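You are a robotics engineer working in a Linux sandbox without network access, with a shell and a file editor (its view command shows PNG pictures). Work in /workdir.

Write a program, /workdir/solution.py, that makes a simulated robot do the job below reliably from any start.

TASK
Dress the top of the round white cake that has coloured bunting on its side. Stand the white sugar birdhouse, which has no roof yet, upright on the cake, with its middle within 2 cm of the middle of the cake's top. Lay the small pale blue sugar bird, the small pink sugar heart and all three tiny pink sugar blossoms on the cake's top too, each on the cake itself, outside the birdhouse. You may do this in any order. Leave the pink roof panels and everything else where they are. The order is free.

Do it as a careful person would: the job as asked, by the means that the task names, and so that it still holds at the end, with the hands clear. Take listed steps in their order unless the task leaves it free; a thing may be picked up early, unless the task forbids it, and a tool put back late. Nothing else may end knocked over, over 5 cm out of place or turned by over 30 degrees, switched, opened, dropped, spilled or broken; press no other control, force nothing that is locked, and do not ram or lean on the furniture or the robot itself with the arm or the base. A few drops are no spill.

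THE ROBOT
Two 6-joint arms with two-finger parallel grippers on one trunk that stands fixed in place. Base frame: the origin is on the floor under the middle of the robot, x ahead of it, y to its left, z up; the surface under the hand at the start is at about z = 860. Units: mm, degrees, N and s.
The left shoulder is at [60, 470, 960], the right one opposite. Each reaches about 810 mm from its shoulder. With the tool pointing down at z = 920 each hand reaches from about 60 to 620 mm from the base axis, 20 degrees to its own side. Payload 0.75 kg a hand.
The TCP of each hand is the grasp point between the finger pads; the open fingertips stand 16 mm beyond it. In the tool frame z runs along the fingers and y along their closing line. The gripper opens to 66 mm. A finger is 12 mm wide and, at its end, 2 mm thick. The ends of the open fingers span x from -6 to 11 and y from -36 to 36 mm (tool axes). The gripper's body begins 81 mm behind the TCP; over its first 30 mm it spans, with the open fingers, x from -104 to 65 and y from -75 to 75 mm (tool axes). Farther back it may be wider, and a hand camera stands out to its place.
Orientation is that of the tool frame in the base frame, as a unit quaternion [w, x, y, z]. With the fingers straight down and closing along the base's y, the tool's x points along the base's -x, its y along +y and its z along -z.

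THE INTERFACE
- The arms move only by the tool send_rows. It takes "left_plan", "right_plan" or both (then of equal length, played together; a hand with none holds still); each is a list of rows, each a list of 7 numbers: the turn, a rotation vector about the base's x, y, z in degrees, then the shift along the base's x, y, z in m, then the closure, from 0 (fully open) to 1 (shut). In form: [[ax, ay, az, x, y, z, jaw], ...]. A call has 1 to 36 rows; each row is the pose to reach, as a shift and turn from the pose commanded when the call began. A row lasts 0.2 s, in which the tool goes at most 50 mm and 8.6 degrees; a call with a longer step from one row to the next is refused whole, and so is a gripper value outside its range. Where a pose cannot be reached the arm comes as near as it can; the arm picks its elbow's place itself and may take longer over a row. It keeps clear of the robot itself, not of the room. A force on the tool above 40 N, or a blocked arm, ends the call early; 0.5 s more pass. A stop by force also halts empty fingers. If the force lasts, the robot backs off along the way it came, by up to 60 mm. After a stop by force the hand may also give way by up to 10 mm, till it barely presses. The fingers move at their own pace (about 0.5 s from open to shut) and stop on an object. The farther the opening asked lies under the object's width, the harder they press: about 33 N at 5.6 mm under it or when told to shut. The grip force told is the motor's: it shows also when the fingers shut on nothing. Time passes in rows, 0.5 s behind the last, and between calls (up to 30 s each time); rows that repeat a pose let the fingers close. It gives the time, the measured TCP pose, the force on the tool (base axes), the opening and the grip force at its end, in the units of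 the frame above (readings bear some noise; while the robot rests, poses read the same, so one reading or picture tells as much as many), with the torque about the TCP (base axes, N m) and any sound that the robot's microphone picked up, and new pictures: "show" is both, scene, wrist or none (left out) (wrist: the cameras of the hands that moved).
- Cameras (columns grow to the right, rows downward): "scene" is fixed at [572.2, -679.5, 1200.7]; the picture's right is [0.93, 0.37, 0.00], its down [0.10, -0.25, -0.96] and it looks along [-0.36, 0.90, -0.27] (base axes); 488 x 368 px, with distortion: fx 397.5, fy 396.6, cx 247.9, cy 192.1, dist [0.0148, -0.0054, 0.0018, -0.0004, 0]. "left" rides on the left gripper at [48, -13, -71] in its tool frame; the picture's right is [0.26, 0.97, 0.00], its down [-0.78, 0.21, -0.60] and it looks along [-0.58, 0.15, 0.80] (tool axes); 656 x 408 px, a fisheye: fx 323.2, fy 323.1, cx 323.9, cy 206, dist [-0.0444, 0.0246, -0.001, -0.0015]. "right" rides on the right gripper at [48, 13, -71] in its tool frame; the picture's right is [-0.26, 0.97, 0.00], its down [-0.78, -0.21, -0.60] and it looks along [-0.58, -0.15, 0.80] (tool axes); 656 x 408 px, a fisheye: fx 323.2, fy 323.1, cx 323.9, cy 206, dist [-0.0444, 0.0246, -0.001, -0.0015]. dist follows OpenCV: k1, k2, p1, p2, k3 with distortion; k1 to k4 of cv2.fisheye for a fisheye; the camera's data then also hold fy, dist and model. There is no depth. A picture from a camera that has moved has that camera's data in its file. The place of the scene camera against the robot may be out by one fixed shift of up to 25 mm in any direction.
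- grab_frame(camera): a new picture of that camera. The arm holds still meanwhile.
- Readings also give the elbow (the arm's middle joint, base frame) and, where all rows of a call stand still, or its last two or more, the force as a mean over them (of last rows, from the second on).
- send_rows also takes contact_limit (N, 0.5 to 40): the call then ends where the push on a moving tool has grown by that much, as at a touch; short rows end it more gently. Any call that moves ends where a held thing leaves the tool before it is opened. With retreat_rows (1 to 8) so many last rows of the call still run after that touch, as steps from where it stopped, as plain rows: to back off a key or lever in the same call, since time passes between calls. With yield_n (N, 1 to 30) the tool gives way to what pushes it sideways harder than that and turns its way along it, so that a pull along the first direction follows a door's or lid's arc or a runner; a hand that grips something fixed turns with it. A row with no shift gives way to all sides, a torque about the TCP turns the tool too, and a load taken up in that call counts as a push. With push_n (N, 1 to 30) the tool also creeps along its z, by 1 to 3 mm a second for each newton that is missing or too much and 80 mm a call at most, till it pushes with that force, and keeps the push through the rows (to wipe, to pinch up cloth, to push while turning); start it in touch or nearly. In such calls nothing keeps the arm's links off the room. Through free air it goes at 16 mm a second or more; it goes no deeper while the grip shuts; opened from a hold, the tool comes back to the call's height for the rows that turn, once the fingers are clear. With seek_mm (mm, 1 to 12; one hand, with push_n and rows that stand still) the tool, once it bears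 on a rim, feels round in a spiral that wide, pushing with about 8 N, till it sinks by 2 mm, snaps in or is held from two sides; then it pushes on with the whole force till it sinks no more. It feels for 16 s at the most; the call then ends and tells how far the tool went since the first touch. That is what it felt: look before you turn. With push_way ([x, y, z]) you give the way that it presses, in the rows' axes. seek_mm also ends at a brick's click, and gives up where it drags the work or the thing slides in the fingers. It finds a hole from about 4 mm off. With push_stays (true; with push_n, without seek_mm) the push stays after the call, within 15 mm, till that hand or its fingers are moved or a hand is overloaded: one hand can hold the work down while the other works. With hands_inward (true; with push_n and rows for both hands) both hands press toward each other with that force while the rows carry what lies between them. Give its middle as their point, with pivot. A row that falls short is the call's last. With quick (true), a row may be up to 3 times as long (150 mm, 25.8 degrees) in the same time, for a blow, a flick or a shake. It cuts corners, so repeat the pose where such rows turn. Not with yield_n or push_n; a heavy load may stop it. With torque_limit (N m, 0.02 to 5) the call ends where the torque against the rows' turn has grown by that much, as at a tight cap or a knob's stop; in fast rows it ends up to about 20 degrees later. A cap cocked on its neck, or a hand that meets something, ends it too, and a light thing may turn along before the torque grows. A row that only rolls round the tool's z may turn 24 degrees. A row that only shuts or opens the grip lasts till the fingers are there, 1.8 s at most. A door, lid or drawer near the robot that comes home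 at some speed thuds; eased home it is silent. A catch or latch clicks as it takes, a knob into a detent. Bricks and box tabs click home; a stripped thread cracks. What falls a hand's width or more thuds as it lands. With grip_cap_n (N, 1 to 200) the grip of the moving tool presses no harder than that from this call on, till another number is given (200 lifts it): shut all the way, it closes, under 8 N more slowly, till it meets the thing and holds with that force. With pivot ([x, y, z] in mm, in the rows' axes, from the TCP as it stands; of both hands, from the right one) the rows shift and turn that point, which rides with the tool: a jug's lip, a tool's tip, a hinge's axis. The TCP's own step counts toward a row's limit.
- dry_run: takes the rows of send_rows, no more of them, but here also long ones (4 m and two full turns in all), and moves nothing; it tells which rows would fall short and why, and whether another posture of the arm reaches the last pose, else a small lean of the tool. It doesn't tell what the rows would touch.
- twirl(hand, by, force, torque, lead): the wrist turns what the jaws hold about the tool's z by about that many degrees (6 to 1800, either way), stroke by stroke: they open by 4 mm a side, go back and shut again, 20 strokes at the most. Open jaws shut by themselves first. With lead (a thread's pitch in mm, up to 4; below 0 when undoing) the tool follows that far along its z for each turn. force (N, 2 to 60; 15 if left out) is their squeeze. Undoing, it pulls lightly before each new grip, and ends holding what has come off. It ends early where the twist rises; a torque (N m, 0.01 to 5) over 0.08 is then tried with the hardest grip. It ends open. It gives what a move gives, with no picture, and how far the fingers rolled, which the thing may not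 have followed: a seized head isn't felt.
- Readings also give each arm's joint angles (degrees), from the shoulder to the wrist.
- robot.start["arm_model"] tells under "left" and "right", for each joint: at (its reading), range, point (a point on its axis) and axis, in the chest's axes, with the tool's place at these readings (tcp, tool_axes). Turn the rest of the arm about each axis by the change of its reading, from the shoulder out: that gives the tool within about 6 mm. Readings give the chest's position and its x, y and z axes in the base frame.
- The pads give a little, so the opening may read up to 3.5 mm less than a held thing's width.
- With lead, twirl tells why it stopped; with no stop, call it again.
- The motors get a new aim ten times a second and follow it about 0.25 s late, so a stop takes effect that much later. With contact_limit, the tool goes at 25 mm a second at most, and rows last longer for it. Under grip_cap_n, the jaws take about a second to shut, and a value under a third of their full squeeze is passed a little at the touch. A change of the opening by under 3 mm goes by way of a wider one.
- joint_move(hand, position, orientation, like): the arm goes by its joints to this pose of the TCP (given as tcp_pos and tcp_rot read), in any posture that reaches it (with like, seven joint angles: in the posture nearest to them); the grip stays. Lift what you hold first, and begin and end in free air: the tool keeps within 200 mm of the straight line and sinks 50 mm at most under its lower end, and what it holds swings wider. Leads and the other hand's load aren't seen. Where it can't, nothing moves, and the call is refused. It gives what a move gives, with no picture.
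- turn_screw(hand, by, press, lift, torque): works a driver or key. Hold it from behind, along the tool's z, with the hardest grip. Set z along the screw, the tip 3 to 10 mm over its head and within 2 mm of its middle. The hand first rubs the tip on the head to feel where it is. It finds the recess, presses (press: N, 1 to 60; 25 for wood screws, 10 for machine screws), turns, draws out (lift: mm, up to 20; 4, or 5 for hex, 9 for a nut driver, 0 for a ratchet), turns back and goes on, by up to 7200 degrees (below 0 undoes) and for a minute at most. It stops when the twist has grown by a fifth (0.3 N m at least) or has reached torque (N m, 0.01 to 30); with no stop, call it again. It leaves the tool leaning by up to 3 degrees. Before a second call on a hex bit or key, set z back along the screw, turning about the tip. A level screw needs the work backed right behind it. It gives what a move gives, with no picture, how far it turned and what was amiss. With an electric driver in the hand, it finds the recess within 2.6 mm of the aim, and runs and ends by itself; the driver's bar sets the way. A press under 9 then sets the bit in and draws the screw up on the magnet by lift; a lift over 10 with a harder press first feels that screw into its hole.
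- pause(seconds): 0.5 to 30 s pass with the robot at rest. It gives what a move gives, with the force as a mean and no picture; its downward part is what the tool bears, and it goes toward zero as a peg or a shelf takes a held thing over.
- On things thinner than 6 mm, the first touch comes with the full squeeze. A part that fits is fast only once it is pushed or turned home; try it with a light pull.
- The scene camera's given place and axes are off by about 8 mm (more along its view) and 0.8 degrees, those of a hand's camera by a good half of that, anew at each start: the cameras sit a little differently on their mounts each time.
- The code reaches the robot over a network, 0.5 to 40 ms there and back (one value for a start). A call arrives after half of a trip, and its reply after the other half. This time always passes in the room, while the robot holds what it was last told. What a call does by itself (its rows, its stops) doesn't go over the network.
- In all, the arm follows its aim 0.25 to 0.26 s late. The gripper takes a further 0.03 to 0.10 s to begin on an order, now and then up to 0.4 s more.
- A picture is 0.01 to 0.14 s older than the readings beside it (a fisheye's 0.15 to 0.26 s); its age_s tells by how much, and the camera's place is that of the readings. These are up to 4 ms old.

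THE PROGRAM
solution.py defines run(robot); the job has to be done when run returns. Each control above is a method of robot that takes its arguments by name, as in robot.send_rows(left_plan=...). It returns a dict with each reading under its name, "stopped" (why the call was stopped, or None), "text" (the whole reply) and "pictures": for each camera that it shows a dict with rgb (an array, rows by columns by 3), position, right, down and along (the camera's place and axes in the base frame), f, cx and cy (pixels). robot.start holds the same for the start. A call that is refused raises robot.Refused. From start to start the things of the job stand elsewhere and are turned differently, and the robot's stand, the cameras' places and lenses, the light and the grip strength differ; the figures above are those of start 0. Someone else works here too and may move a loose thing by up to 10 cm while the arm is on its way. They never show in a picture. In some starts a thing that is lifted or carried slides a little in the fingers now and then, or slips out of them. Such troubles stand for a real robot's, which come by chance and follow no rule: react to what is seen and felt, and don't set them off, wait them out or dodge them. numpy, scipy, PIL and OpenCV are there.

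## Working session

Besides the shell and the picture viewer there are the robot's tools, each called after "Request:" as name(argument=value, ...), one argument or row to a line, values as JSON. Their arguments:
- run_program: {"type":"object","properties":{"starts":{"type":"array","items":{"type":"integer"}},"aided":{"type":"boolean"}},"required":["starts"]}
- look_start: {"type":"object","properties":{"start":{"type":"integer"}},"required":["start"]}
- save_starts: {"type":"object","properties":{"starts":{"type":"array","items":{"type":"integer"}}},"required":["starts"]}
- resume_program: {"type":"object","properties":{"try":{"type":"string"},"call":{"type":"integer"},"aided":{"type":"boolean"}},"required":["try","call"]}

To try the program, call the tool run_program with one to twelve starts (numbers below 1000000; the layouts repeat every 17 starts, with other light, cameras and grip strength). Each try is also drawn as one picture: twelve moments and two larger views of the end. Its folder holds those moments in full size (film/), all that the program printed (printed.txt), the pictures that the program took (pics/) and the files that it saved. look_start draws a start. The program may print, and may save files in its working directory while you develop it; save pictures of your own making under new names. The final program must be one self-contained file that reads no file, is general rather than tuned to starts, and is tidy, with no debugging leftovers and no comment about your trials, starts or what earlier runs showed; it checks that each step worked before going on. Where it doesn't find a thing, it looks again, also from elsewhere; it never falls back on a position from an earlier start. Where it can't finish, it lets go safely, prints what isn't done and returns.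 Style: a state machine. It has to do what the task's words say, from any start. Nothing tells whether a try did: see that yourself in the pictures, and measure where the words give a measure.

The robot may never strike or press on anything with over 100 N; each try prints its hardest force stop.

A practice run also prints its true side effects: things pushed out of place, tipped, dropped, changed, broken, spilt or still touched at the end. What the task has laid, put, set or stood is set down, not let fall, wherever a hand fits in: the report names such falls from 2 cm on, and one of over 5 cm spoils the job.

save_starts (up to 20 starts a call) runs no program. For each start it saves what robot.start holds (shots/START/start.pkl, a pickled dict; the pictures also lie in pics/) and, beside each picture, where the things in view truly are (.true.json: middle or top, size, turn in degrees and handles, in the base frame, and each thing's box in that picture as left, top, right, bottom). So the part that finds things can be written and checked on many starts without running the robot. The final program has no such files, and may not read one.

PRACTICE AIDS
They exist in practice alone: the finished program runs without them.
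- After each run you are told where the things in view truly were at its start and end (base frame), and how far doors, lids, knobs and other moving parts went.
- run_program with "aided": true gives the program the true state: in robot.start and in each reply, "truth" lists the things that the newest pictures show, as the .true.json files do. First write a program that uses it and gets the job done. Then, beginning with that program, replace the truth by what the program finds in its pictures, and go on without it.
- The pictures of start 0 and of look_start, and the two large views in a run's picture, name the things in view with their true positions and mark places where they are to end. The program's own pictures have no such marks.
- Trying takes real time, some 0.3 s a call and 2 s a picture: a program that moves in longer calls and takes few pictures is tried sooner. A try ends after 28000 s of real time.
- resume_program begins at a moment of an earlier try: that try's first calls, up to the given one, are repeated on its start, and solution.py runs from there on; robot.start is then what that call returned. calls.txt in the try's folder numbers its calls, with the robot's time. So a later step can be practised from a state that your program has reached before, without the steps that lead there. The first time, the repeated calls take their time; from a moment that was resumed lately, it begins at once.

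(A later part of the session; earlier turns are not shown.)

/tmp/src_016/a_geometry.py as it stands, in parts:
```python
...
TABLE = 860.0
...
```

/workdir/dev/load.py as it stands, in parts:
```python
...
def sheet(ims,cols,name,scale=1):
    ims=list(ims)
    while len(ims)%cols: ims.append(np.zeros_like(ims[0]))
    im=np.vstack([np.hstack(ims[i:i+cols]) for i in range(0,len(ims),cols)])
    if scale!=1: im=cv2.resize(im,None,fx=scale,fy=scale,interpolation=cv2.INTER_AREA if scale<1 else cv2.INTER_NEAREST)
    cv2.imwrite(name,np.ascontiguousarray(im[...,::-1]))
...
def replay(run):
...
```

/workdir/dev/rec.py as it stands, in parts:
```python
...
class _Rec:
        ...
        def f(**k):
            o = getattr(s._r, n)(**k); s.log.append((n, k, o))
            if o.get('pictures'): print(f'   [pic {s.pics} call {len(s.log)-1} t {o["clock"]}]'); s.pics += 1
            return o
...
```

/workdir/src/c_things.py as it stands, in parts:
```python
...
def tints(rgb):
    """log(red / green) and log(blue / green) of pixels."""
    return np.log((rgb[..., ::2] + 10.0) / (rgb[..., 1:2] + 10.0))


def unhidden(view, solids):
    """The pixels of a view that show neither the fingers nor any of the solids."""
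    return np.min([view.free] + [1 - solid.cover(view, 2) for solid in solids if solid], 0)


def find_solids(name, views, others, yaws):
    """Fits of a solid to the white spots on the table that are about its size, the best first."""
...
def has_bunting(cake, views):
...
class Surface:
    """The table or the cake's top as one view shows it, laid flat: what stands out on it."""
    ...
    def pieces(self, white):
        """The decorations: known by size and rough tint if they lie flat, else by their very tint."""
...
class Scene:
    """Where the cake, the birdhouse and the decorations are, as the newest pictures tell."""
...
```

```bash
cd /workdir; cat src/d_planner.py src/e_arm.py
```

```text
# ------------------------------------------------------------------ planning

LEANS = (0, 8, 15, 21, 26, 31, 38)
# Height, opening and cost of the grips on the birdhouse: below its hole, or else above it.
HOUSE_GRIPS = ((22.0, 64.0, 0), (22.0, 57.0, 3), (56.0, 62.0, 10), (72.0, 56.0, 15))
TILTS = (0, 5, -5, 10, -10, 15, -15)     # at which the birdhouse still settles on its foot
FINGER_ROOM = 7.0           # between each open finger and a decoration
OVERREACH = 1.5             # how far beyond its middle they pinch it
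RING = (45.0, 49.0)         # the decorations' distances from the middle of the cake
HEADROOM = 17.0             # under the fingertips while they travel
HOUSE_HANG = 82.0           # how far the birdhouse may slide below them and still be held
HOUSE_NEAR = 110.0          # within this distance it may keep the hand from a decoration
NUDGE = 28.0                # how far a decoration is pushed when it can't be taken as it lies


def box_points(low, high):
    points = np.array(list(itertools.product(
        *(np.linspace(a, b, int((b - a) / 11) + 2) for a, b in zip(low, high)))))
    return points[((points == low) | (points == high)).any(1)]


GRIPPER_BODY = np.vstack([box_points((-32, -75, -111), (32, 75, -81)),          # rail
                          box_points((-104, -22, -150), (-55, 22, -100)),       # bracket
                          box_points((42, -25, -90), (67, 25, -66)),            # hand camera
                          box_points((-33, -33, -235), (33, 33, -122))])        # wrist


def gripper_points(opening):
    """Points all over the gripper, in tool axes."""
    shares, points = np.linspace(0, 1, 4, endpoint=False)[:, None, None], [GRIPPER_BODY]
    for side in (-1, 1):
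        sections = finger_sections(opening, side)[:, [0, 1, 3, 2]]
        rings = np.concatenate([sections + s * (np.roll(sections, 1, 1) - sections) for s in shares], 1)
        points += [np.vstack(a + shares * (b - a)) for a, b in zip(rings, rings[1:])]
    return np.vstack(points)


def distance_to_house(points, place, yaw, size=HOUSE_SIZE[:2]):
    """From points to a birdhouse seen from above, or to its foot alone; below 0 inside."""
    beyond = abs((points[..., :2] - place[:2]) @ about_z(yaw)[:2, :2]) - size / 2
    return norm(np.maximum(beyond, 0)) + np.minimum(beyond.max(-1), 0)


def strain(hand, stance):
    """How awkward a stance is for the arm; infinite where it can't take it with ease."""
    q = stance_joints(hand, stance)
    return (max(0, 58 - q[2]) / 10) ** 2 + (q[5] / 130) ** 2 if comfortable(q) else np.inf


def stance_at(hand, point, yaw, lean):
    """A stance, its yaw counted so that turning to it never winds up the wrist."""
    swing = bearing(point - shoulder(hand))
    return np.r_[point, swing + wrap(yaw - swing), lean]


def raised(hand, stance, z):
    """A stance at another height, drawn towards the shoulder as far as the arm's reach demands."""
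    stance = np.r_[stance[:2], z, stance[3:]]
    for _ in range(70):
        q = stance_joints(hand, stance)
        if q[2] > 40 and q[4] < 118:
            break
        stance[:2] -= 3 * heading(bearing(stance[:2] - shoulder(hand)[:2]))
    return stance


def withdrawn(hand, stance, z):
    """A higher stance nearer to the shoulder, reached without a sideways move of the fingers."""
    way = heading(stance[3])
    outward = way * (way @ heading(bearing(stance[:2] - shoulder(hand)[:2])))
    return np.r_[stance[:2] - 0.6 * (z - stance[2]) * outward, z, stance[3:]]


def cheapest(options, further_cost):
    """Of pairs of a cost and an option, the pair that costs least once a further cost is added."""
    least, best = np.inf, None
    for cost, option in sorted(options, key=lambda pair: pair[0]):
        if cost >= least:
            break
        cost += further_cost(option)
        if cost < least:
            least, best = cost, option
    return least, best


@dataclass
class Grasp:
    hand: str
    stance: np.ndarray
    opening: float
    width: float
    outline: np.ndarray     # of the thing seen from above, around the pinch point at yaw 0
    height: float           # of the pinch point over the thing's underside

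    def __post_init__(self):
        self.upright = self.stance[4]       # the lean at which the thing is upright
        self.foot = pinch_point(self.upright) - self.height * tool_axes(0, self.upright)[2]

    def holding_at(self, spot, yaw, tilt=0):
        """The stance that holds the thing with its foot, which is kept in tool axes, at a spot."""
        lean = self.upright + tilt
        return stance_at(self.hand, spot - tool_axes(yaw, lean) @ (self.foot - pinch_point(lean)),
                         yaw, lean)

    @property
    def depth(self):
        """How far the thing reaches up between the fingers."""
        return HOUSE_SIZE[2] - self.height if self.height else 0.0

    @property
    def hang(self):
        """How far below the pinch point the thing may come."""
        return HOUSE_HANG if self.height else 0.0


@dataclass
class Nudge:
    hand: str
    stance: np.ndarray
    stroke: np.ndarray      # added to the stance
    opening = depth = 0.0


class Planner:
    """Finds stances for taking and laying things that the arms reach without touching anything."""

    def __init__(self, scene):
        self.scene = scene

    def clearance(self, stance, points, ignore):
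        """The least gap from the gripper's points to the things; high parts need a wider one."""
        scene, house, spare = self.scene, self.scene.house, 0.05 * (TIP_Z - points[:, 2])
        tcp, axes = stance_pose(stance)
        points = tcp + points @ axes.T
        gaps = [np.full(len(points), 60.0)]

        def gap(level_gap, top):
            return np.hypot(np.maximum(level_gap, 0), np.maximum(points[:, 2] - top, 0)) - spare

        cake_top = CAKE_TOP if house else CAKE_TOP + HOUSE_SIZE[2]      # it may stand there unseen
        if stance[2] < cake_top - 5:
            gaps.append(gap(norm(points[:, :2] - scene.cake.place[:2]) - CAKE_RADIUS, cake_top))
        if house and house is not ignore:
            gaps.append(gap(distance_to_house(points, house.place, house.yaw),
                            house.place[2] + HOUSE_SIZE[2]))
        for piece in scene.pieces:
            if piece is not ignore and norm(piece.place - stance[:3]) < 70:
                gaps.append(gap(norm(points[:, :2] - piece.place[:2]) - norm(piece.outline).max(),
                                piece.place[2] + 5))
        return np.min(gaps)

    def is_clear(self, start, end, points, ignore, gap):
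        return all(self.clearance(start + share * (end - start), points, ignore) > gap
                   for share in np.linspace(0, 1, int(norm(end - start) / 10) + 2))

    def awkwardness(self, hand, stance, points, ignore):
        cost = strain(hand, stance)
        gap = self.clearance(stance, points, ignore) if np.isfinite(cost) else 0
        return cost + (max(0, 14 - gap) / 4) ** 2 if gap > 2 else np.inf

    def grasp(self, thing, hands=SIDE):
        """The best way to take a thing so that it can also be laid on the cake, or None."""
        best = {}
        for yaw, point, misfit, opening, width, outline in self.grips(thing):
            points = gripper_points(opening)
            for hand, lean in itertools.product(hands, LEANS[:-1] if thing.name == "blossom" else LEANS):
                stance = stance_at(hand, point, yaw, lean)
                cost = misfit + (lean / 20) ** 2 + self.awkwardness(hand, stance, points, thing)
                if cost < best.get((hand, lean), [np.inf])[0]:
                    best[hand, lean] = cost, Grasp(hand, stance, opening, width, outline,
                                                   point[2] - thing.place[2])

        def onward(grasp):
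            top = raised(grasp.hand, grasp.stance, CAKE_TOP + HEADROOM + grasp.hang)
            if not self.is_clear(grasp.stance, top, gripper_points(grasp.opening), thing, 2):
                return np.inf
            return max(0, self.placing(thing, grasp)[0] - 1.5)

        return cheapest(best.values(), onward)[1]

    @staticmethod
    def grips(thing):
        """Ways to close on a thing: across the gables, or about across a decoration's least width.

        A blossom tends to shoot out of the fingers unless a petal points along the gap between them.
        """
        if isinstance(thing, Solid):
            for yaw, (height, opening, cost) in itertools.product((0, 180), HOUSE_GRIPS):
                yield (thing.yaw + yaw, thing.place + height * UP, cost, opening, HOUSE_SIZE[1],
                       HOUSE_SHAPE[:, :2])
        elif thing.flat:
            outlines = {yaw: thing.outline @ about_z(yaw)[:2, :2]
                        for yaw in thing.petal + np.arange(0, 360, 6)}
            least = min(np.ptp(outline[:, 1]) for outline in outlines.values())
            for yaw, outline in outlines.items():
                width = np.ptp(outline[:, 1])
                pinch = np.array([OVERREACH, outline[:, 1].min() + width / 2, 0])
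                misfit = (abs(wrap(yaw - thing.petal, 36)) if thing.name == "blossom"
                          else max(0, width - least - 1))
                if width < least + 3:
                    yield (yaw, thing.place + about_z(yaw) @ pinch, misfit, width + 2 * FINGER_ROOM,
                           width, outline - pinch[:2])

    def room_around(self, piece, spot):
        """How far a spot, on the level of a decoration, is from edges and from the other things."""
        scene, level = self.scene, piece.place[2]
        out = norm(spot - scene.cake.place[:2])
        gaps = [CAKE_RADIUS - 10 - out] if on_cake(piece) else [
            out - CAKE_RADIUS, *(spot - WORK_ORIGIN - 10), *(WORK_ORIGIN + WORK_SIZE - 60 - spot)]
        if scene.house.place[2] == level:
            gaps.append(distance_to_house(spot, scene.house.place, scene.house.yaw))
        return min(gaps + [2 * (norm(spot - other.hull()).min() - 8) for other in scene.pieces
                           if other is not piece and other.place[2] == level])

    def nudge(self, piece, hands=SIDE):
        """A stroke of the shut fingers that tips a decoration flat and into the open, or None."""
        options, push = [], NUDGE / 3 if on_cake(piece) else NUDGE
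        for way in range(0, 360, 10):
            along = piece.outline @ heading(way)
            room = self.room_around(piece, piece.place[:2] + push * heading(way))
            if room < 10:
                continue
            stroke = np.r_[(push + FINGER_ROOM) * heading(way), 0, 0, 0]
            cost = max(0, 45 - room) / 2 + (0 if piece.flat else 2 * np.ptp(along))
            behind = piece.place[:2] + (along.min() - FINGER_ROOM - 2) * heading(way)
            for hand, lean, yaw, aside in itertools.product(hands, LEANS, (way - 90, way + 90), (0, 3, 6)):
                point = np.r_[behind - aside * heading(yaw), piece.place[2]]
                options.append((cost + 2 * aside + (lean / 20) ** 2,
                                Nudge(hand, stance_at(hand, point, yaw, lean), stroke)))
        points = gripper_points(0)
        return cheapest(options, lambda nudge: max(
            self.awkwardness(nudge.hand, nudge.stance + share * nudge.stroke, points, piece)
            for share in (0, 0.3, 0.6, 1)))[1]

    def house_pose(self):
        """Where the birdhouse stands on the cake, or is meant to."""
        house, middle = self.scene.house, self.scene.cake.place + CAKE_HEIGHT * UP
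        if on_cake(house) and house is not self.scene.load:
            return house.place, house.yaw
        hand = "left" if house and house.place[1] > middle[1] else "right"
        return middle, bearing(middle - shoulder(hand))

    def in_place(self, thing):
        """Whether a thing was set down on the cake and is where it should be."""
        offset = self.scene.offset(thing)
        if isinstance(thing, Solid):
            return on_cake(thing) and thing.name not in self.scene.fallen and norm(offset) < 13
        return (on_cake(thing) and thing.flat and not thing.fell
                and norm(offset + thing.outline).max() < 71
                and distance_to_house(thing.hull(), *self.house_pose(), HOUSE_FOOT).min() > 1)

    def placing(self, thing, grasp):
        """The cost of letting go of a thing on the cake; the spot and the stance for it, or None."""
        middle, house_pose = self.scene.cake.place + CAKE_HEIGHT * UP, self.house_pose()
        others = [piece.hull() for piece in filter(on_cake, self.scene.pieces) if piece is not thing]
        options = []
        if isinstance(thing, Solid):
            for yaw in range(0, 360, 5):
                room = min([distance_to_house(hull, middle, yaw, HOUSE_FOOT).min() for hull in others],
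                           default=30)
                tilts = TILTS if thing is self.scene.load else TILTS[:1]
                options += [((max(0, 14 - room) / 3) ** 2, middle, yaw, tilt)
                            for tilt in tilts if room > 3]
        else:
            for radius, angle, yaw in itertools.product(RING, range(0, 360, 12), range(0, 360, 20)):
                spot = middle + np.r_[radius * heading(angle), 0]
                hull = spot[:2] + grasp.outline @ about_z(yaw)[:2, :2].T
                room = min([distance_to_house(hull, *house_pose).min(),
                            CAKE_RADIUS - norm(hull - middle[:2]).max()]
                           + [norm(hull[:, None] - other).min() - 4 for other in others])
                if room > 5:
                    options.append(((max(0, 15 - room) / 3) ** 2, spot, yaw, 0))
        return self.letting_go(thing, grasp, options)

    def putting_back(self, thing, grasp, near):
        """A bare spot on the table for the birdhouse, else where a thing was taken; and the stance."""
        options = []
        if isinstance(thing, Solid):
            spots = [spot for spot in self.scene.bare_spots if all(
                norm(spot - piece.place) > HOUSE_NEAR + 15 for piece in self.scene.pieces)
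                and norm(spot - self.scene.cake.place) > CAKE_RADIUS + 100]
            options = [(norm((spot - near)[:2]) / 30, spot, grasp.stance[3] + swing, tilt)
                       for spot in spots for swing in range(-60, 61, 30) for tilt in TILTS]
        origin = grasp.stance[:3] - grasp.height * UP
        return self.letting_go(thing, grasp, options)[1] or (origin, grasp.stance)

    def letting_go(self, thing, grasp, options):
        """The best of some options, each a cost, a spot, a yaw and a tilt of the thing."""
        hand, points = grasp.hand, gripper_points(grasp.opening - 4)

        def effort(spot, stance):
            clear = (withdrawn(hand, stance, spot[2] + HOUSE_SIZE[2] + HEADROOM)
                     if isinstance(thing, Solid) else stance + np.r_[HEADROOM * UP, 0, 0])
            return (strain(hand, clear) + abs(stance[3] - grasp.stance[3]) / 300
                    + self.awkwardness(hand, stance, points, thing))

        return cheapest([(cost + (tilt / 4) ** 2, (spot, grasp.holding_at(spot, yaw, tilt)))
                         for cost, spot, yaw, tilt in options], lambda option: effort(*option))

    def route(self, hand, start, goal, opening, hang):
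        """Stances that lead up, over everything and down; a load may hang below the fingertips."""
        points = gripper_points(opening)
        for level in (CAKE_TOP + HEADROOM + hang, CAKE_TOP + HOUSE_SIZE[2] + HEADROOM):
            a, b = (raised(hand, stance, max(stance[2], level)) for stance in (start, goal))
            if self.is_clear(a, b, points, self.scene.load, 6):
                break
        return [a, b] if goal[2] >= level else [a, b, goal]
# ------------------------------------------------------------------ moving an arm

class Interrupted(Exception):
    """A step didn't go as planned; the job lets go, looks again and plans anew."""


def pressing(force):
    """The options of send_rows that keep the hand bearing down with a force."""
    return {"push_n": force, "push_way": [0, 0, -1]}


class Arm:
    """Moves one hand's pinch point through stances, making up for its soft joints."""

    FRICTION = np.array([0.2, 0.95, 0.38, 0.12, 0.18, 0.18])    # how far each joint trails
    SAG = np.array([0.0, 1.15, 0.3, 0.0, 0.1, 0.0])

    def __init__(self, robot, hand):
        self.robot, self.hand, self.reply = robot, hand, robot.start
        self.offsets = np.zeros(6)
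        self.aimed_opening = FULL_OPENING
        self.stance = self.aim = None       # where the hand is wanted; the joints last commanded
        self.lead, self.trim = np.zeros(6), np.zeros(6)

    @property
    def opening(self):
        return self.reply[self.hand + "_width"]

    def pose(self):
        """Where the TCP truly is, and the tool's axes."""
        return forward(self.hand, read_joints(self.hand, self.reply) + self.offsets)

    def measured(self):
        """The stance that the hand truly has."""
        tcp, axes = self.pose()
        yaw = self.stance[3] + wrap(bearing(axes[:, 1]) - 90 - self.stance[3])
        lean = np.degrees(np.arctan2(axes[:2, 2] @ heading(yaw), -axes[2, 2]))
        return np.r_[tcp + axes @ pinch_point(self.stance[4]), yaw, lean]

    def joints_at(self, stance):
        return stance_joints(self.hand, stance) - self.offsets

    def aim_for(self, joints):
        return joints + self.lead - self.SAG + self.trim

    def jump(self, stance):
        """Go through free air to a stance, which also tells anew what the robot aims at."""
        self.stance = np.array(stance, float)
        self.lead, self.trim = np.zeros(6), np.zeros(6)
        self.aim = self.joints_at(self.stance) - self.SAG
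        tcp, axes = forward(self.hand, self.aim)
        x, y, z, w = Rotation.from_matrix(axes).as_quat().tolist()
        self.reply = self.robot.joint_move(hand=self.hand, position=tcp.tolist(),
                                           orientation=[w, x, y, z])

    def send(self, aims, show=False, **options):
        for first in range(0, len(aims), 36):
            part = aims[first:first + 36]
            tcp, axes = forward(self.hand, self.aim)
            closure = float(np.clip(1 - self.aimed_opening / FULL_OPENING, 0, 1))
            rows = [[*turn_vector(a @ axes.T).tolist(), *((p - tcp) / 1000).tolist(), closure]
                    for p, a in (forward(self.hand, aim) for aim in part)]
            shown = "wrist" if show and first + 36 >= len(aims) else "none"
            self.reply = self.robot.send_rows(**{self.hand + "_plan": rows}, show=shown, **options)
            self.aim = part[-1]
            if self.reply["stopped"] or "out of reach" in self.reply["text"]:
                self.take_measured_stance()
                raise Interrupted(self.reply["stopped"] or "a pose was out of reach")

    def take_measured_stance(self):
        self.stance = np.r_[self.measured()[:4], self.stance[4]]
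        self.aim = read_joints(self.hand, self.reply)
        self.lead, self.trim = np.zeros(6), self.aim - self.joints_at(self.stance) + self.SAG

    def go(self, *stances, speed=24.0, show=False, **options):
        """Pass through stances, at speed mm a row at most, gently at the start and end of each leg."""
        aims, before = [], self.joints_at(self.stance)
        for goal in stances:
            leg = np.array(goal, float) - self.stance
            rows = max(1, int(np.ceil(1.3 * max(norm(leg[:3]) / speed, norm(leg[3:]) / 5.5))))
            for share in np.linspace(0, 1, rows + 1)[1:]:
                share = 0.5 * share + 0.5 * share * share * (3 - 2 * share)
                joints = self.joints_at(self.stance + share * leg)
                self.lead = np.clip(self.lead + 3 * (joints - before), -self.FRICTION, self.FRICTION)
                aims.append(self.aim_for(joints))
                before = joints
            self.stance = self.stance + leg
        self.send(aims + aims[-1:] * (2 if show else 0), show, **options)

    def correct(self):
        """Learn from how far the joints have stayed off the wanted stance."""
        miss = self.joints_at(self.stance) - read_joints(self.hand, self.reply)
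        self.trim = np.clip(self.trim + 0.6 * miss, -2.5, 2.5)

    def lower(self, goal, heights):
        """Sink towards a stance, correcting the aim at each of some heights over it."""
        for height in heights:
            self.go(goal + [0, 0, height, 0, 0], speed=8)
            self.correct()
            DBG("   lower", height, self.measured()[:3] - self.stance[:3], self.reply[self.hand + "_wrist_force"][2])

    def touch(self, surface, force):
        """Creep down until the hand bears on something, at or over the height surface."""
        height, pauses = self.measured()[2], 0
        for _ in range(12):
            rows = int(np.clip((height - surface) / force + 2, 2, 30)) if pauses == 0 else 4
            self.send([self.aim] * rows, **pressing(force))
            sunk, height = height - self.measured()[2], self.measured()[2]
            self.stance[2] -= sunk
            self.aim = self.aim_for(self.joints_at(self.stance))
            DBG("   touch", rows, round(height - surface, 1), self.measured()[:3] - self.stance[:3], self.reply[self.hand + "_wrist_force"][2], self.reply["clock"])
            pauses = pauses + 1 if sunk < 0.4 else 0
            if height < surface - 7:
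                break
            if pauses > (0 if height < surface + 2 else 2):     # friction may hold it up for a while
                return
        raise Interrupted("no surface was felt")

    def grip(self, opening):
        self.aimed_opening = opening
        self.send([self.aim] * 3)

    def close(self, force, width, **options):
        """Shut the fingers gently on something of a width; harder if they stick on the way."""
        self.aimed_opening = 0.0
        for rows in (6, 2, 2, 3, 3, 3, 3):
            before = self.opening
            self.send([self.aim] * rows, grip_cap_n=force, **options)
            DBG("   close", self.opening, self.reply[self.hand + "_grasp_force"], self.measured()[:3] - self.stance[:3], self.reply[self.hand + "_wrist_force"][2], self.reply["clock"])
            if before - self.opening < 0.4:
                if self.opening < width + 1.5:
                    break
                force += 1


    def climb(self, by, **options):
        """Move straight up or down from where the robot last aimed, whatever that was."""
        closure = float(np.clip(1 - self.aimed_opening / FULL_OPENING, 0, 1))
        rows = [[0, 0, 0, 0, 0, float(z), closure] for z in np.linspace(0, by / 1000, 30)]
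        self.reply = self.robot.send_rows(**{self.hand + "_plan": rows}, show="none", **options)

    def put_down(self, opening):
        """Sink until the load meets something, and open the fingers."""
        for _ in range(6):
            if self.measured()[2] < TABLE + 2:
                break
            self.climb(TABLE - 3 - self.measured()[2], contact_limit=12)
            if self.reply["stopped"]:
                break
        self.aimed_opening = opening
        self.climb(0)
```

```bash
cd /workdir; cat src/a_geometry.py; cat dev/exp_bl.py; cat /tmp/r1.py /tmp/r2.py /tmp/v.py dev/load.py
```

```text
"""Dress the cake: lay five sugar decorations on it and stand the birdhouse in their middle.

The arms' readings are off by some degrees, so the program first calibrates itself: each hand
camera against its own fingers, and the joints against the grain of the table. Every thing is
found in the hand cameras' pictures, looked at again before it is taken, set down by touch and
looked for on the cake afterwards. Lengths are in mm, angles in degrees, all in the base frame.
"""
import functools
import itertools
from collections import Counter
from dataclasses import dataclass

import cv2
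import numpy as np
from scipy.ndimage import map_coordinates
from scipy.optimize import least_squares
from scipy.spatial.transform import Rotation

SIDE = {"left": 1, "right": -1}
UP = np.array([0.0, 0.0, 1.0])
TABLE = 860.0
MAT_THICKNESS = 3.0


# ------------------------------------------------------------------ geometry and kinematics

UPPER_ARM = np.array([60.0, 0.0, 300.0])
FOREARM = 300.0
HAND = 199.8
TIP_Z, TIP_NEAR, TIP_FAR = 16.0, 8.6, -1.2      # the fingertips' edge, in tool axes
FULL_OPENING = 66.0


def turn(vector):
    return Rotation.from_rotvec(vector, degrees=True).as_matrix()


def turn_vector(matrix):
    return Rotation.from_matrix(matrix).as_rotvec(degrees=True)


def about_y(angle):
    c, s = np.cos(np.radians(angle)), np.sin(np.radians(angle))
    return np.array([[c, 0, s], [0, 1, 0], [-s, 0, c]])


def about_z(angle):
    c, s = np.cos(np.radians(angle)), np.sin(np.radians(angle))
    return np.array([[c, -s, 0], [s, c, 0], [0, 0, 1]])


def heading(angle):
    return about_z(angle)[:2, 0]


def bearing(vector):
    return np.degrees(np.arctan2(vector[1], vector[0]))


def wrap(angle, period=360.0):
    return (angle + period / 2) % period - period / 2


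def norm(vectors):
    return np.linalg.norm(vectors, axis=-1)


def tool_axes(yaw, lean):
    """Fingers down, then leant to point towards the bearing yaw; they close across it."""
    return about_z(yaw) @ about_y(180 - lean)


def shoulder(hand):
    return np.array([60.0, 470.0 * SIDE[hand], 960.0])


def forward(hand, q):
    """The TCP and the tool's axes at six joint angles."""
    axes = about_z(q[0]) @ about_y(q[1])
    point = shoulder(hand) + axes @ UPPER_ARM
    axes = axes @ about_y(q[2])
    point = point + axes[:, 2] * FOREARM
    axes = axes @ about_z(q[3]) @ about_y(q[4]) @ about_z(q[5])
    return point + axes[:, 2] * HAND, axes


def inverse(hand, tcp, axes):
    """The joint angles for a pose; the arm comes out stretched where that is too far."""
    wrist = tcp - axes[:, 2] * HAND - shoulder(hand)
    upper, span = norm(UPPER_ARM), norm(wrist)
    crook = np.degrees(np.arctan2(UPPER_ARM[0], UPPER_ARM[2]))
    bend, rise = np.degrees(np.arccos(np.clip(
        [(span ** 2 - upper ** 2 - FOREARM ** 2) / (2 * upper * FOREARM),
         (span ** 2 + upper ** 2 - FOREARM ** 2) / (2 * upper * span)], -1, 1)))
    swing = bearing(wrist)
    lift = np.degrees(np.arctan2(norm(wrist[:2]), wrist[2])) - rise - crook
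    m = (about_z(swing) @ about_y(lift + bend + crook)).T @ axes
    wrist_angles = np.degrees([np.arctan2(m[1, 2], m[0, 2]), np.arccos(np.clip(m[2, 2], -1, 1)),
                               np.arctan2(m[2, 1], -m[2, 0])])
    return np.array([swing, lift, bend + crook, *wrist_angles])


def comfortable(q):
    """Whether joint angles keep well away from the stretched arm and from every limit."""
    return 40 < q[2] < 160 and abs(q[3]) < 70 and 20 < q[4] < 118 and abs(q[5]) < 155


def read_joints(hand, reply):
    w, x, y, z = reply[hand + "_tcp_rot"]
    return inverse(hand, np.array(reply[hand + "_tcp_pos"]),
                   Rotation.from_quat([x, y, z, w]).as_matrix())


def pinch_point(lean):
    """The middle of what the pads catch of a flat thing, level with their low corner (tool axes)."""
    return np.array([10.5, 0.0, TIP_Z]) + 5.5 * np.exp(-abs(lean) / 20) * tool_axes(0, lean)[0]


def stance_pose(stance):
    """The TCP and the tool's axes at a stance: the pinch point's x, y, z, the yaw and the lean."""
    axes = tool_axes(stance[3], stance[4])
    return stance[:3] - axes @ pinch_point(stance[4]), axes


def stance_joints(hand, stance):
    return inverse(hand, *stance_pose(np.asarray(stance, float)))




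class Job(Job):
    def choose(self):
        scene, planner = self.scene, self.planner
        rng = np.random.default_rng(int(abs(self.robot.start["left_tcp_pos"][0] * 100 + self.robot.start["right_tcp_pos"][1] * 7)))
        thing, done, searches = None, 0, 0
        while done < 60 and searches < 25:
            try:
                if thing is None:
                    options = [(p, planner.grasp(p)) for p in scene.pieces if p.name == "blossom" and p.flat and not on_cake(p)]
                    options = [(p, g) for p, g in options if g]
                    searches += 1
                    if not options:
                        if not self.lookouts: break
                        self.look_from(*self.lookouts.pop(0)); continue
                    self.thing, self.plan = min(options, key=lambda o: o[1].stance[4])
                    self.look_at(self.plan.hand, self.plan.stance, 60)
                    thing = self.seen_again(30)
                    if thing is None:
                        scene.forget(self.thing); continue
                    base = self.plan.stance.copy()
                    self.arm.grip(24)
                    self.travel(raised(self.arm.hand, base, 882), look=True)
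                    self.thing = thing; thing = self.seen_again(14)
                    if thing is None or not thing.flat:
                        thing = None; continue
                arm, points = self.arm, gripper_points(24)
                for _ in range(200):
                    lean, yaw = rng.choice([8, 15, 21, 21, 26, 26]), arm.stance[3] + rng.uniform(-15, 15)
                    st = stance_at(arm.hand, thing.place, yaw, lean)
                    if abs(yaw - base[3]) < 40 and planner.awkwardness(arm.hand, st, points, thing) < 5: break
                else:
                    scene.forget(thing); thing = None; continue
                self.thing = thing
                arm.go(raised(arm.hand, st, 882), speed=10, show=True)
                scene.notice(self.calibration.view(arm.hand, arm.reply))
                thing = self.seen_again(14)
                if thing is None or not thing.flat:
                    thing = None; continue
                self.thing = thing
                cap, fwd, press = rng.choice([4, 5, 9]), rng.uniform(-2, 1), 1
                st[3] += wrap(thing.petal + 18 + rng.uniform(-9, 9) - st[3], 36)
                st[:2] = thing.place[:2] + fwd * heading(st[3])
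                self.sink_to_surface(st)
                m0 = arm.measured()
                off = about_z(m0[3]).T @ (m0[:3] - thing.place)
                rel = wrap(thing.petal - m0[3], 72)
                print("PRE", lean, cap, round(rel), off)
                if cap > 4:
                    for opening in (12.0, 8.5):
                        arm.aimed_opening = opening
                        arm.send([arm.aim] * 2, grip_cap_n=4.0 if cap == 5 else 200.0, **pressing(1))
                        print("   step", arm.opening, arm.reply[arm.hand + "_grasp_force"], arm.reply["clock"])
                if cap < 9:
                    arm.close(4.0, **pressing(1))
                m1, w = arm.measured(), arm.opening
                ok = (7.5 if cap < 9 else 8.85) < w < 12
                arm.grip(20)
                self.draw_back(raised(arm.hand, arm.stance, 882))
                arm.grip(24)
                arm.send([arm.aim] * 2, show=True)
                scene.notice(self.calibration.view(arm.hand, arm.reply))
                new = self.seen_again(40)
                after = (wrap(new.petal - m0[3], 72), *(about_z(m0[3]).T @ (new.place - thing.place))[:2], new.flat) if new else (np.nan,) * 4
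                print("ROW", arm.hand, lean, cap, press, *np.round([rel, *off, w, *(about_z(m0[3]).T @ (m1[:3] - m0[:3])), *after], 1), int(ok), len(self.robot.log))
                done += 1
                thing = new if new and new.flat else None
                if thing is None:
                    self.new_search(arm.stance)
                    self.look_at(arm.hand, arm.stance, 50)
            except Interrupted as trouble:
                print("trouble", trouble)
                self.recover(); thing = None
        return self.finish
import glob,sys,numpy as np
np.set_printoptions(precision=1,suppress=True,linewidth=200)
R=[]
for pat in sys.argv[1:]:
  for f in sorted(glob.glob(f'/workdir/runs/{pat}_start*/log.txt')):
    s=int(f.split('start')[1].split('/')[0])
    for l in open(f):
        if l.startswith('ROW'):
            p=l.split();R.append([s,p[1]=='left']+[float(x) for x in p[2:]])
R=np.array(R,float)
names='s left lean cap press rel ox oy oz w mx my mz rel2 dx dy flat ok call'.split()
D=dict(zip(names,R.T));globals().update(D)
if __name__=='__main__':
    print(len(R),(ok==0).sum());print(names)
    bad=(ok==0)|(flat!=1)|(np.hypot(dx,dy)>5)
    for r in R[bad]: print(' '.join('%g'%x for x in r))
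    for n,bins in (('lean',[-1,4,10,18,23,30]),('cap',[0,4,7]),('press',[-1,.5,2]),('ox',[-9,-2,-1,0,1,2,9]),('oy',[-9,-1,-.3,.3,1,9]),('oz',[-9,-1,0,1,9])):
        print(n,[(f'{a}..{b}',int(bad[m].sum()),int(m.sum())) for a,b in zip(bins,bins[1:]) for m in [(D[n]>a)&(D[n]<=b)]])
    for a in range(-36,36,6):
        m=(rel>=a)&(rel<a+6);print(a,bad[m].sum(),m.sum(),'w',np.median(w[m]),'after',np.sort(rel2[m&~bad]).round()[::2].astype(int))
__name__='x';exec(open('/tmp/r1.py').read())
v=w<12
bad=((ok==0)|(flat!=1)|(np.hypot(dx,dy)>5))&v
D['off']=off=abs((rel+18)%36-18)
print(v.sum(),bad.sum(),'stalls',[(c,p,int((~v&(cap==c)&(press==p)).sum()),int(((cap==c)&(press==p)).sum())) for c in np.unique(cap) for p in np.unique(press)])
for n,bins in (('off',[-1,2,4,6,8,10,12,14,16,19]),('lean',[-1,4,10,18,23,28,40]),('cap',[0,4,7,20]),('press',[-1,.5,2]),('ox',[-9,-2,-1,0,1,2,3,9]),('oy',[-9,-1,-.3,.3,1,9]),('oz',[-9,-1,0,1,9])):
    print(n,[(f'{a}..{b}',int(bad[m].sum()),int(m.sum())) for a,b in zip(bins,bins[1:]) for m in [(D[n]>a)&(D[n]<=b)&v]])
for l in np.unique(lean):
    print(l,[(f'{a}..{b}',int(bad[m].sum()),int(m.sum()),np.median(dx[m&~bad]).round(1)) for a,b in zip([-9,-1.5,0,1.5],[-1.5,0,1.5,9]) for m in [(ox>a)&(ox<=b)&v&(lean==l)]])
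for a in (0,):
    m=v&~bad&(off>=a)&(off<a+3);print(a,np.percentile(np.hypot(dx,dy)[m],[50,75,90,100]),np.percentile(w[m],[0,10,50,90,100]))
if len(sys.argv)>1 and bad.sum()<14:
    print(names)
    for r in R[bad]: print(' '.join('%g'%x for x in r))
exec(open('/workdir/dev/load.py').read())
L,V=views_of(sys.argv[1])
idx=eval(sys.argv[2]);print(len(V))
ims=[]
for i in idx:
    im=V[i].rgb.copy();cv2.putText(im,str(i),(5,25),0,0.8,(255,255,0),2);ims.append(im)
sheet(ims,int(sys.argv[3]) if len(sys.argv)>3 else 3,'/tmp/a.png',float(sys.argv[4]) if len(sys.argv)>4 else 0.8)
import sys,pickle,time,glob,json,os
STAT=STAT2=DBG=DBG2=lambda *a,**k:None
for f in sorted(glob.glob('/workdir/src/[a-e]_*.py')): exec(compile(open(f).read(),f,'exec'))
np.set_printoptions(precision=2,suppress=True,linewidth=200)
def views_of(run):
    L=pickle.load(open(f'/workdir/runs/{run}/log.pkl','rb'))
    V=[]
    for n,k,o in L[1:]:
        for h in SIDE:
            if h in (o.get('pictures') or {}): V.append(View(h,o))
    return L,V
def truth_of(s):
    T={}
    for f in glob.glob(f'/workdir/shots/{s%17}/pics/*.true.json')+glob.glob(f'/workdir/shots/{s%17}/*.true.json'):
        j=json.load(open(f))
        for o in (j if isinstance(j,list) else j.get('things',j)):
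            T[(o['name'],tuple(np.round(o.get('centre') or o.get('top'))))]=o
    return list(T.values())
def truth_of(s):
    T={}
    for f in glob.glob(f'/workdir/shots/{s%17}/pics/*.true.json'):
        for o in json.load(open(f))['things']:
            if o['name'].startswith(('sugar b','sugar h','display cake')): T[(o['name'],tuple(np.round(o.get('centre') or o.get('top'))))]=o
    return list(T.values())
def calibrated(s):
    L,V=views_of(f'006_start{s}')
    off,mounts,P=pickle.load(open(f'/tmp/cal{s}.pkl','rb'))
    for v,p in zip(V,P): v.place,v.axes,v.slack=p; v.mask_fingers(mounts[v.hand])
    return V
def sheet(ims,cols,name,scale=1):
    ims=list(ims)
    while len(ims)%cols: ims.append(np.zeros_like(ims[0]))
    im=np.vstack([np.hstack(ims[i:i+cols]) for i in range(0,len(ims),cols)])
    if scale!=1: im=cv2.resize(im,None,fx=scale,fy=scale,interpolation=cv2.INTER_AREA if scale<1 else cv2.INTER_NEAREST)
    cv2.imwrite(name,np.ascontiguousarray(im[...,::-1]))
STARTS=(0,2,3,5,6,7,9,13,14,15)
def replay(run):
    L,V=views_of(run);f=f'/tmp/cal_{run}.pkl'
    if os.path.exists(f):
        C=Calibration.__new__(Calibration);C.offsets,C.mounts,sl=pickle.load(open(f,'rb'))
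        for v,s in zip(V,sl): v.slack=s
    else:
        C=Calibration(V[:10]);pickle.dump((C.offsets,C.mounts,[v.slack for v in V[:10]]),open(f,'wb'))
    for v in V: v.mask_fingers(C.mounts[v.hand]);C.locate(v)
    return L,V,C
```

```bash
cd /workdir; python /tmp/v.py 021_start31 "[14,15,16,36,37,43]" 3 0.8; grep -n -E '^[a-z_]+: |width|^(nudge|give_up|take)|hard to|   lay|^Not|^The' runs/021_start31/log.txt | head -50
```

```text
63
32:take bird [508.  83. 882. -90.  21.]
40:   width 16.5 19.5 [ 0.98 -1.18  0.43]
43:carry: stopped in row 15 (left hand): the held thing left the tool; the commanded pose is now the measured one
56:align: the bird doesn't lie as it seemed to
69:take heart [523. 200. 882. -73.   0.]
77:   width 13.5 13.0 [ 1.2  -0.43  1.02]
82:   lay [318.28  38.78 960.  ] [318.28  38.78 960.   -60.     0.  ] 13.4
100:take blossom [295. 284. 882. -52.   0.]
109:   width 9.7 10.5 [ 0.53 -0.97  0.21]
114:   lay [293.72   6.47 960.  ] [293.72   6.47 960.   -60.     0.  ] 9.7
131:take blossom [ 395. -111.  882.  118.    8.]
139:   width 9.3 10.7 [ 0.45 -0.37  0.62]
144:   lay [365.87 -48.22 960.  ] [365.87 -48.22 960.    60.     8.  ] 9.3
162:take blossom [ 464. -322.  882.   11.    0.]
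170:   width 9.5 10.4 [-0.62  0.76  0.71]
175:   lay [318.24 -46.97 960.  ] [318.24 -46.97 960.    80.     0.  ] 9.5
193:align: the bird doesn't lie as it seemed to
206:align: the bird doesn't lie as it seemed to
219:align: the bird doesn't lie as it seemed to
232:align: the bird doesn't lie as it seemed to
245:align: the bird doesn't lie as it seemed to
258:align: the bird doesn't lie as it seemed to
271:align: the bird doesn't lie as it seemed to
284:align: the bird doesn't lie as it seemed to
297:take birdhouse [ 475. -199.  973.   -1.    8.]
304:   width 45.4 45.0 [-0.14 -0.32 -1.19]
311:   lay [343.36  -5.53 960.  ] [342.34  -5.37 980.78  60.     7.91] 45.4
329:Not done, or not seen done: bird
```

View /tmp/a.png

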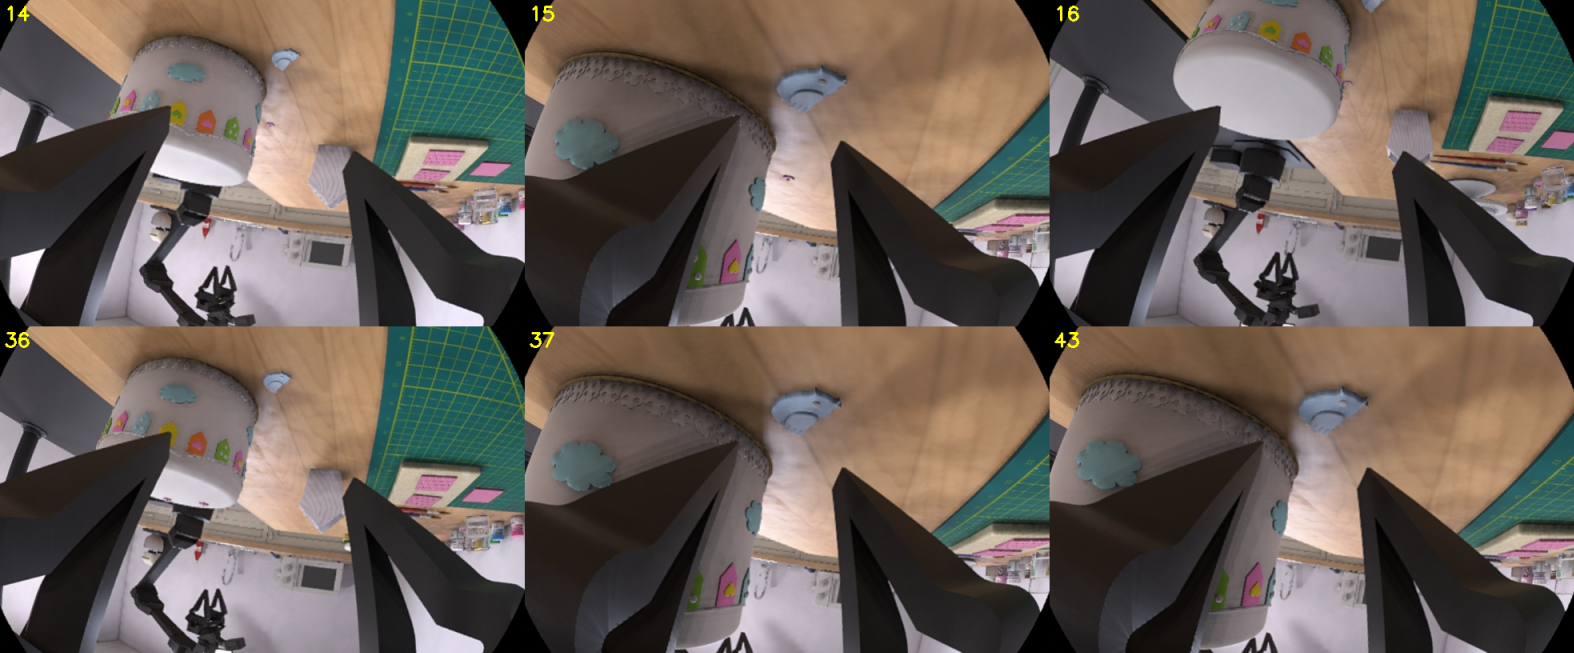

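```bash
cd /workdir; cat > /tmp/g1.py <<'E'
exec(open('/workdir/dev/load.py').read())
L,V,C=replay('021_start31')
cake=next(f for f in find_solids("cake",V[:10],[],(0,)) if f.support>0.4 and has_bunting(f,V[:10]))
S=Scene(cake,V[:10])
ims=[]
for i in (14,15,36,37):
    v=V[i];s=Surface(v,unhidden(v,[cake]),cake,TABLE)
    r,c=np.int32((np.array([450,20])-s.grid[0,0,:2])/0.7)
    box=np.s_[r-60:r+60,c-80:c+60]
    t=tints(s.rgb[box])-S.white[v.hand]
    g=lambda a,lo,hi:np.repeat(np.uint8(np.clip((a-lo)/(hi-lo),0,1)*255)[...,None],3,2)
    ims+=[np.uint8(s.rgb[box]),g(s.strength[box],0,5),g(t[...,0],-0.2,0.4),g(t[...,1],-0.4,0.2)]
    print(i,[ (p.name,p.flat,np.ptp(p.outline,axis=0)) for p in s.pieces(S.white[v.hand])])
    print(s.strength[r,c-50:c+30:4])
sheet(ims,4,'/tmp/a.png',2)
E
python /tmp/g1.py
```

```text
14 [('bird', True, array([25.9, 26.6], dtype=float32))]
[0.04 0.03 0.   0.12 0.14 0.17 0.16 0.11 0.29 1.61 2.62 2.71 2.76 2.98 3.25 3.4  3.37 2.34 0.17 0.17]
15 [('bird', False, array([37.1, 36.4], dtype=float32))]
[0.08 0.11 0.05 0.14 0.07 0.06 0.22 0.31 0.35 2.29 2.51 2.65 2.68 3.1  3.25 3.3  3.15 0.36 0.62 0.42]
36 [('bird', True, array([25.9, 27.3], dtype=float32))]
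[ 0.11  0.11  0.1   0.05 -0.    0.08  0.02 -0.    0.45  2.04  2.58  2.68  2.76  3.26  3.3   3.37  3.31  1.29  0.1   0.12]
37 [('bird', False, array([38.5, 36.4], dtype=float32))]
[0.23 0.09 0.04 0.01 0.13 0.08 0.14 0.15 0.45 2.32 2.42 2.54 2.65 3.05 3.21 3.29 3.27 0.15 0.64 0.49]
```

View /tmp/a.png

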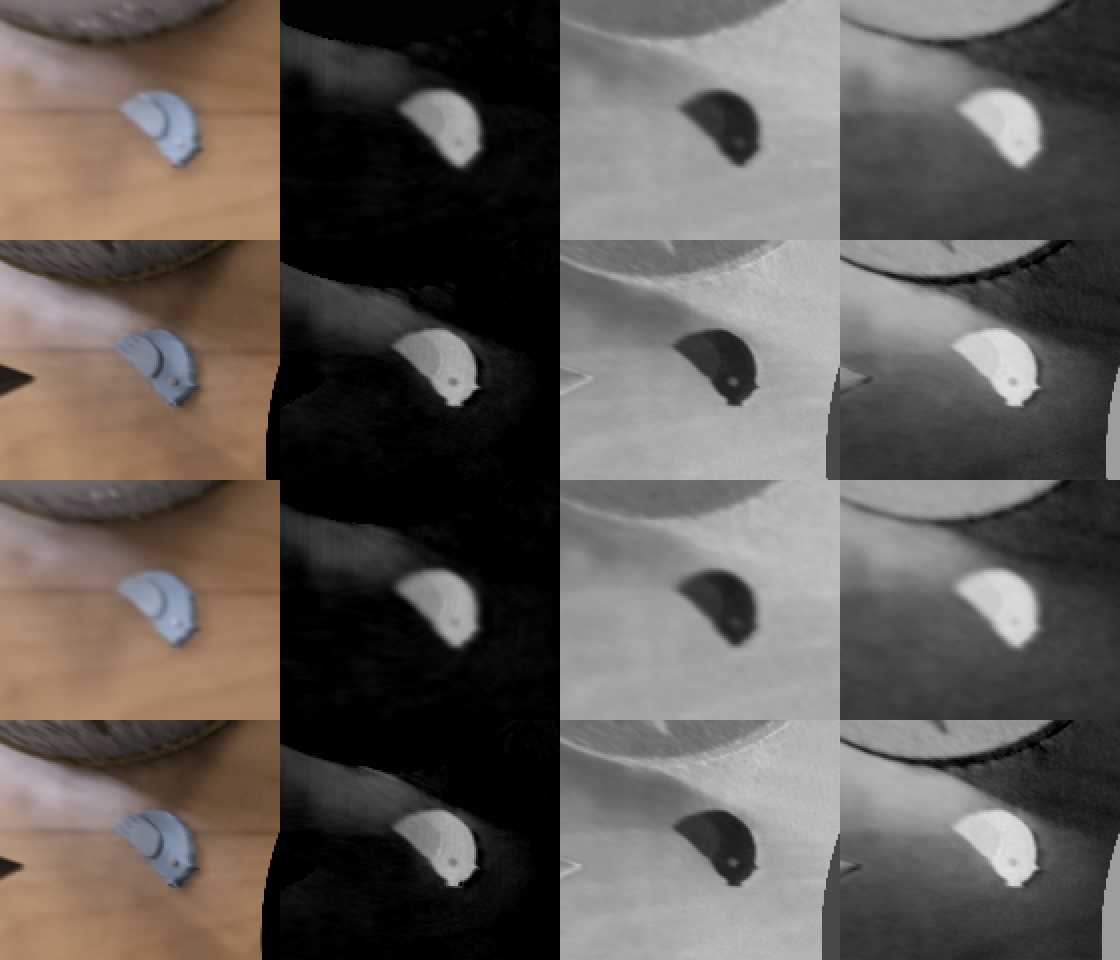

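```bash
cd /workdir; grep -n -A16 -E '^take heart' runs/021_start29/log.txt | cut -c1-170 | head -80
```

```text
63:take heart [478. 235. 882. -27.  15.]
64-   lower 14 [-0.48 -0.19  0.94] 6.4
65-   lower 9 [-0.01  0.03  1.  ] 6.1
66-   lower 5 [-0.4  -0.47  0.49] 5.7
67-   touch 3 -0.1 [-0.35 -0.65  0.49] 8.3 161.0
68-   touch 2 -0.2 [-0.35 -0.65  0.49] 8.9 161.9
69-   close 12.9 4.7 [-1.53 -1.74  0.28] 5.6 165.7
70-   close 12.9 5.2 [-1.53 -1.74  0.28] 7.7 166.6
71-   width 12.9 13.2 [-1.53 -1.74 -0.42]
72-carry heart [477. 234. 874. -27.  15.]
73-   [pic 16 call 53 t 171.5]
74-carry: stopped in row 13 (left hand): the held thing left the tool; the commanded pose is now the measured one
75-recover heart [468. 211. 974. -30.  15.]
76-   [pic 17 call 57 t 176.9]
77-   house fit [  93.89 -137.31    0.  ] 0 0 0.0
78-choose heart [ 457.  218. 1034.  -30.   15.]
79-   pieces [('blossom', [461.0, 133.0, 860.0], 1), ('blossom', [324.0, -289.0, 860.0], 1), ('blossom', [342.0, -125.0, 860.0], 1), ('bird', [305.0, 34.0, 960.0], 1), ('
--
87:take heart [499. 188. 882. -35.  21.]
88-   lower 14 [-0.55 -1.33  0.24] 5.9
89-   lower 9 [-0.14 -0.81  0.66] 6.6
90-   lower 5 [-0.48 -0.95 -0.63] 6.4
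91-   touch 3 -0.6 [-0.45 -0.8  -0.63] 12.5 199.2
92-   touch 2 -0.6 [-0.45 -0.7  -0.63] 8.1 200.2
93-   close 16.6 2.4 [ 1.97  2.99 -0.34] 5.3 206.7
94-   close 7.2 12.6 [ 1.1   1.69 -0.12] 7.0 208.4
95-   close 5.7 4.1 [1.2  1.8  0.38] 4.1 209.8
96-   close 5.3 3.7 [1.07 1.73 0.38] 5.4 210.9
97-   close 5.3 3.2 [1.07 1.63 0.38] 8.6 212.1
98-   width 5.3 13.3 [1.07 1.63 0.45]
99-take: the fingers missed the heart
100-recover heart [498. 188. 860. -35.  21.]
101-   [pic 20 call 75 t 220.1]
102-   house fit [  93.61 -141.17    0.  ] -3 17 0.55
103-choose heart [ 483.  199. 1027.  -35.   21.]
--
112:take heart [505. 181. 882. -46.  15.]
113-   lower 14 [ 1.86  0.55 -0.02] 6.2
114-   lower 9 [-0.96 -0.12 -1.01] 5.8
115-   lower 5 [-0.68 -0.2  -0.21] 5.0
116-   touch 3 0.0 [-0.69  0.15 -0.21] 9.6 242.2
117-   touch 2 -0.1 [-0.67  0.17 -0.21] 9.9 243.1
118-   close 13.1 4.2 [-0.06 -1.7  -0.33] 6.6 249.6
119-   close 13.1 3.9 [-0.17 -1.65 -0.31] 7.8 250.6
120-   width 13.1 12.9 [-0.17 -1.65 -0.16]
121-carry heart [505. 181. 875. -46.  15.]
122-   [pic 23 call 88 t 258.2]
123-   house fit [  94.52 -139.98    0.  ] 1 23 0.66
124-lower heart [390.   3. 977. -80.  15.]
125-   lay [390.33   2.65 960.  ] [390.33   2.65 960.   -80.    15.  ] 13.1
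126-   lower 10 [-2.35 -0.9  -4.3 ] 7.5
127-   lower 6 [-2.   -1.22 -1.6 ] 7.7
128-   touch 3 1.0 [-1.49 -1.87 -1.6 ] 14.5 263.3
```

```bash
cd /workdir; cat > /tmp/w1.py <<'E'
import glob,re,sys,collections
rows=[]
for f in sorted(glob.glob('/workdir/runs/*/log.txt')):
    run=f.split('/')[-2]
    if int(run[:3])<int(sys.argv[1]): continue
    name=None
    for l in open(f):
        if l.startswith('take ') : 
            name=l.split()[1]; st=re.findall(r'-?\d+\.?\d*',l); cl=[]
        elif l.startswith('   close') and name: cl.append(l.split()[1:3])
        elif l.startswith('   width') and name:
            p=l.split(); rows.append((run,name,st[-1],float(p[1]),float(p[2]),cl)); name=None
for n in ('bird','heart','blossom'):
    R=[r for r in rows if r[1]==n]
    print(n,len(R))
    for r in R:
        if len(r[5])>2 or r[3]<{'bird':15,'heart':11,'blossom':7.5}[n]: print('  ',r[0],r[2],r[3],r[4],' '.join('/'.join(c) for c in r[5]))
E
python /tmp/w1.py 12
```

```text
bird 47
   012_start23 8. 0.3 18.5 0.3/0.0 0.3/0.1
heart 56
   015_start10 38. 0.0 13.6 0.0/25.1 0.0/24.2
   021_start19 21. 0.0 13.2 0.0/0.1 0.0/0.6
   021_start19 21. 0.1 13.3 0.1/3.4 0.1/3.3
   021_start26 15. 0.0 12.8 0.0/0.5 0.0/0.3
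   021_start26 26. 0.0 12.9 0.0/1.2 0.0/2.0
   021_start29 21. 5.3 13.3 16.6/2.4 7.2/12.6 5.7/4.1 5.3/3.7 5.3/3.2
blossom 159
   012_start5 0. 0.0 10.6 0.0/14.0 0.0/14.6
   012_start7 0. 0.0 9.9 0.0/12.8 0.0/12.6
   012_start7 0. 0.3 9.9 0.3/12.1 0.3/11.8
   012_start7 31. 0.0 9.7 0.0/18.3 0.0/17.8
   012_start7 38. 0.0 9.9 0.0/2.0 0.0/1.8
   015_start14 15. 1.6 9.8 1.6/18.6 1.6/19.1
   016_start2 8. 0.2 10.1 0.2/7.2 0.2/7.0
   016_start3 15. 0.0 10.4 0.0/2.2 0.0/1.9
   016_start7 15. 2.2 10.6 2.2/4.9 2.2/5.0
   020_start0 8. 10.1 10.5 12.5/2.7 12.5/2.7 10.1/3.1 10.1/3.0
   020_start13 8. 9.7 10.5 21.5/2.7 21.5/2.6 16.5/3.3 16.5/3.3 9.6/10.8 9.7/7.3
   020_start9 38. 0.1 10.8 20.8/2.7 17.5/3.1 10.6/2.3 0.1/2.7 0.1/2.8
   021_start30 8. 10.0 10.7 17.1/2.7 17.1/2.2 13.2/4.0 12.7/3.9 12.6/3.4 10.0/5.6 10.0/5.8
   021_start61 8. 9.8 10.6 23.2/2.7 23.1/2.5 23.1/3.0 18.1/2.7 14.1/3.1 9.9/3.8 9.8/5.6
   021_start61 15. 9.8 10.5 14.2/1.9 14.2/1.3 13.2/3.8 12.6/2.3 12.6/2.8 9.8/4.1 9.8/3.8
```

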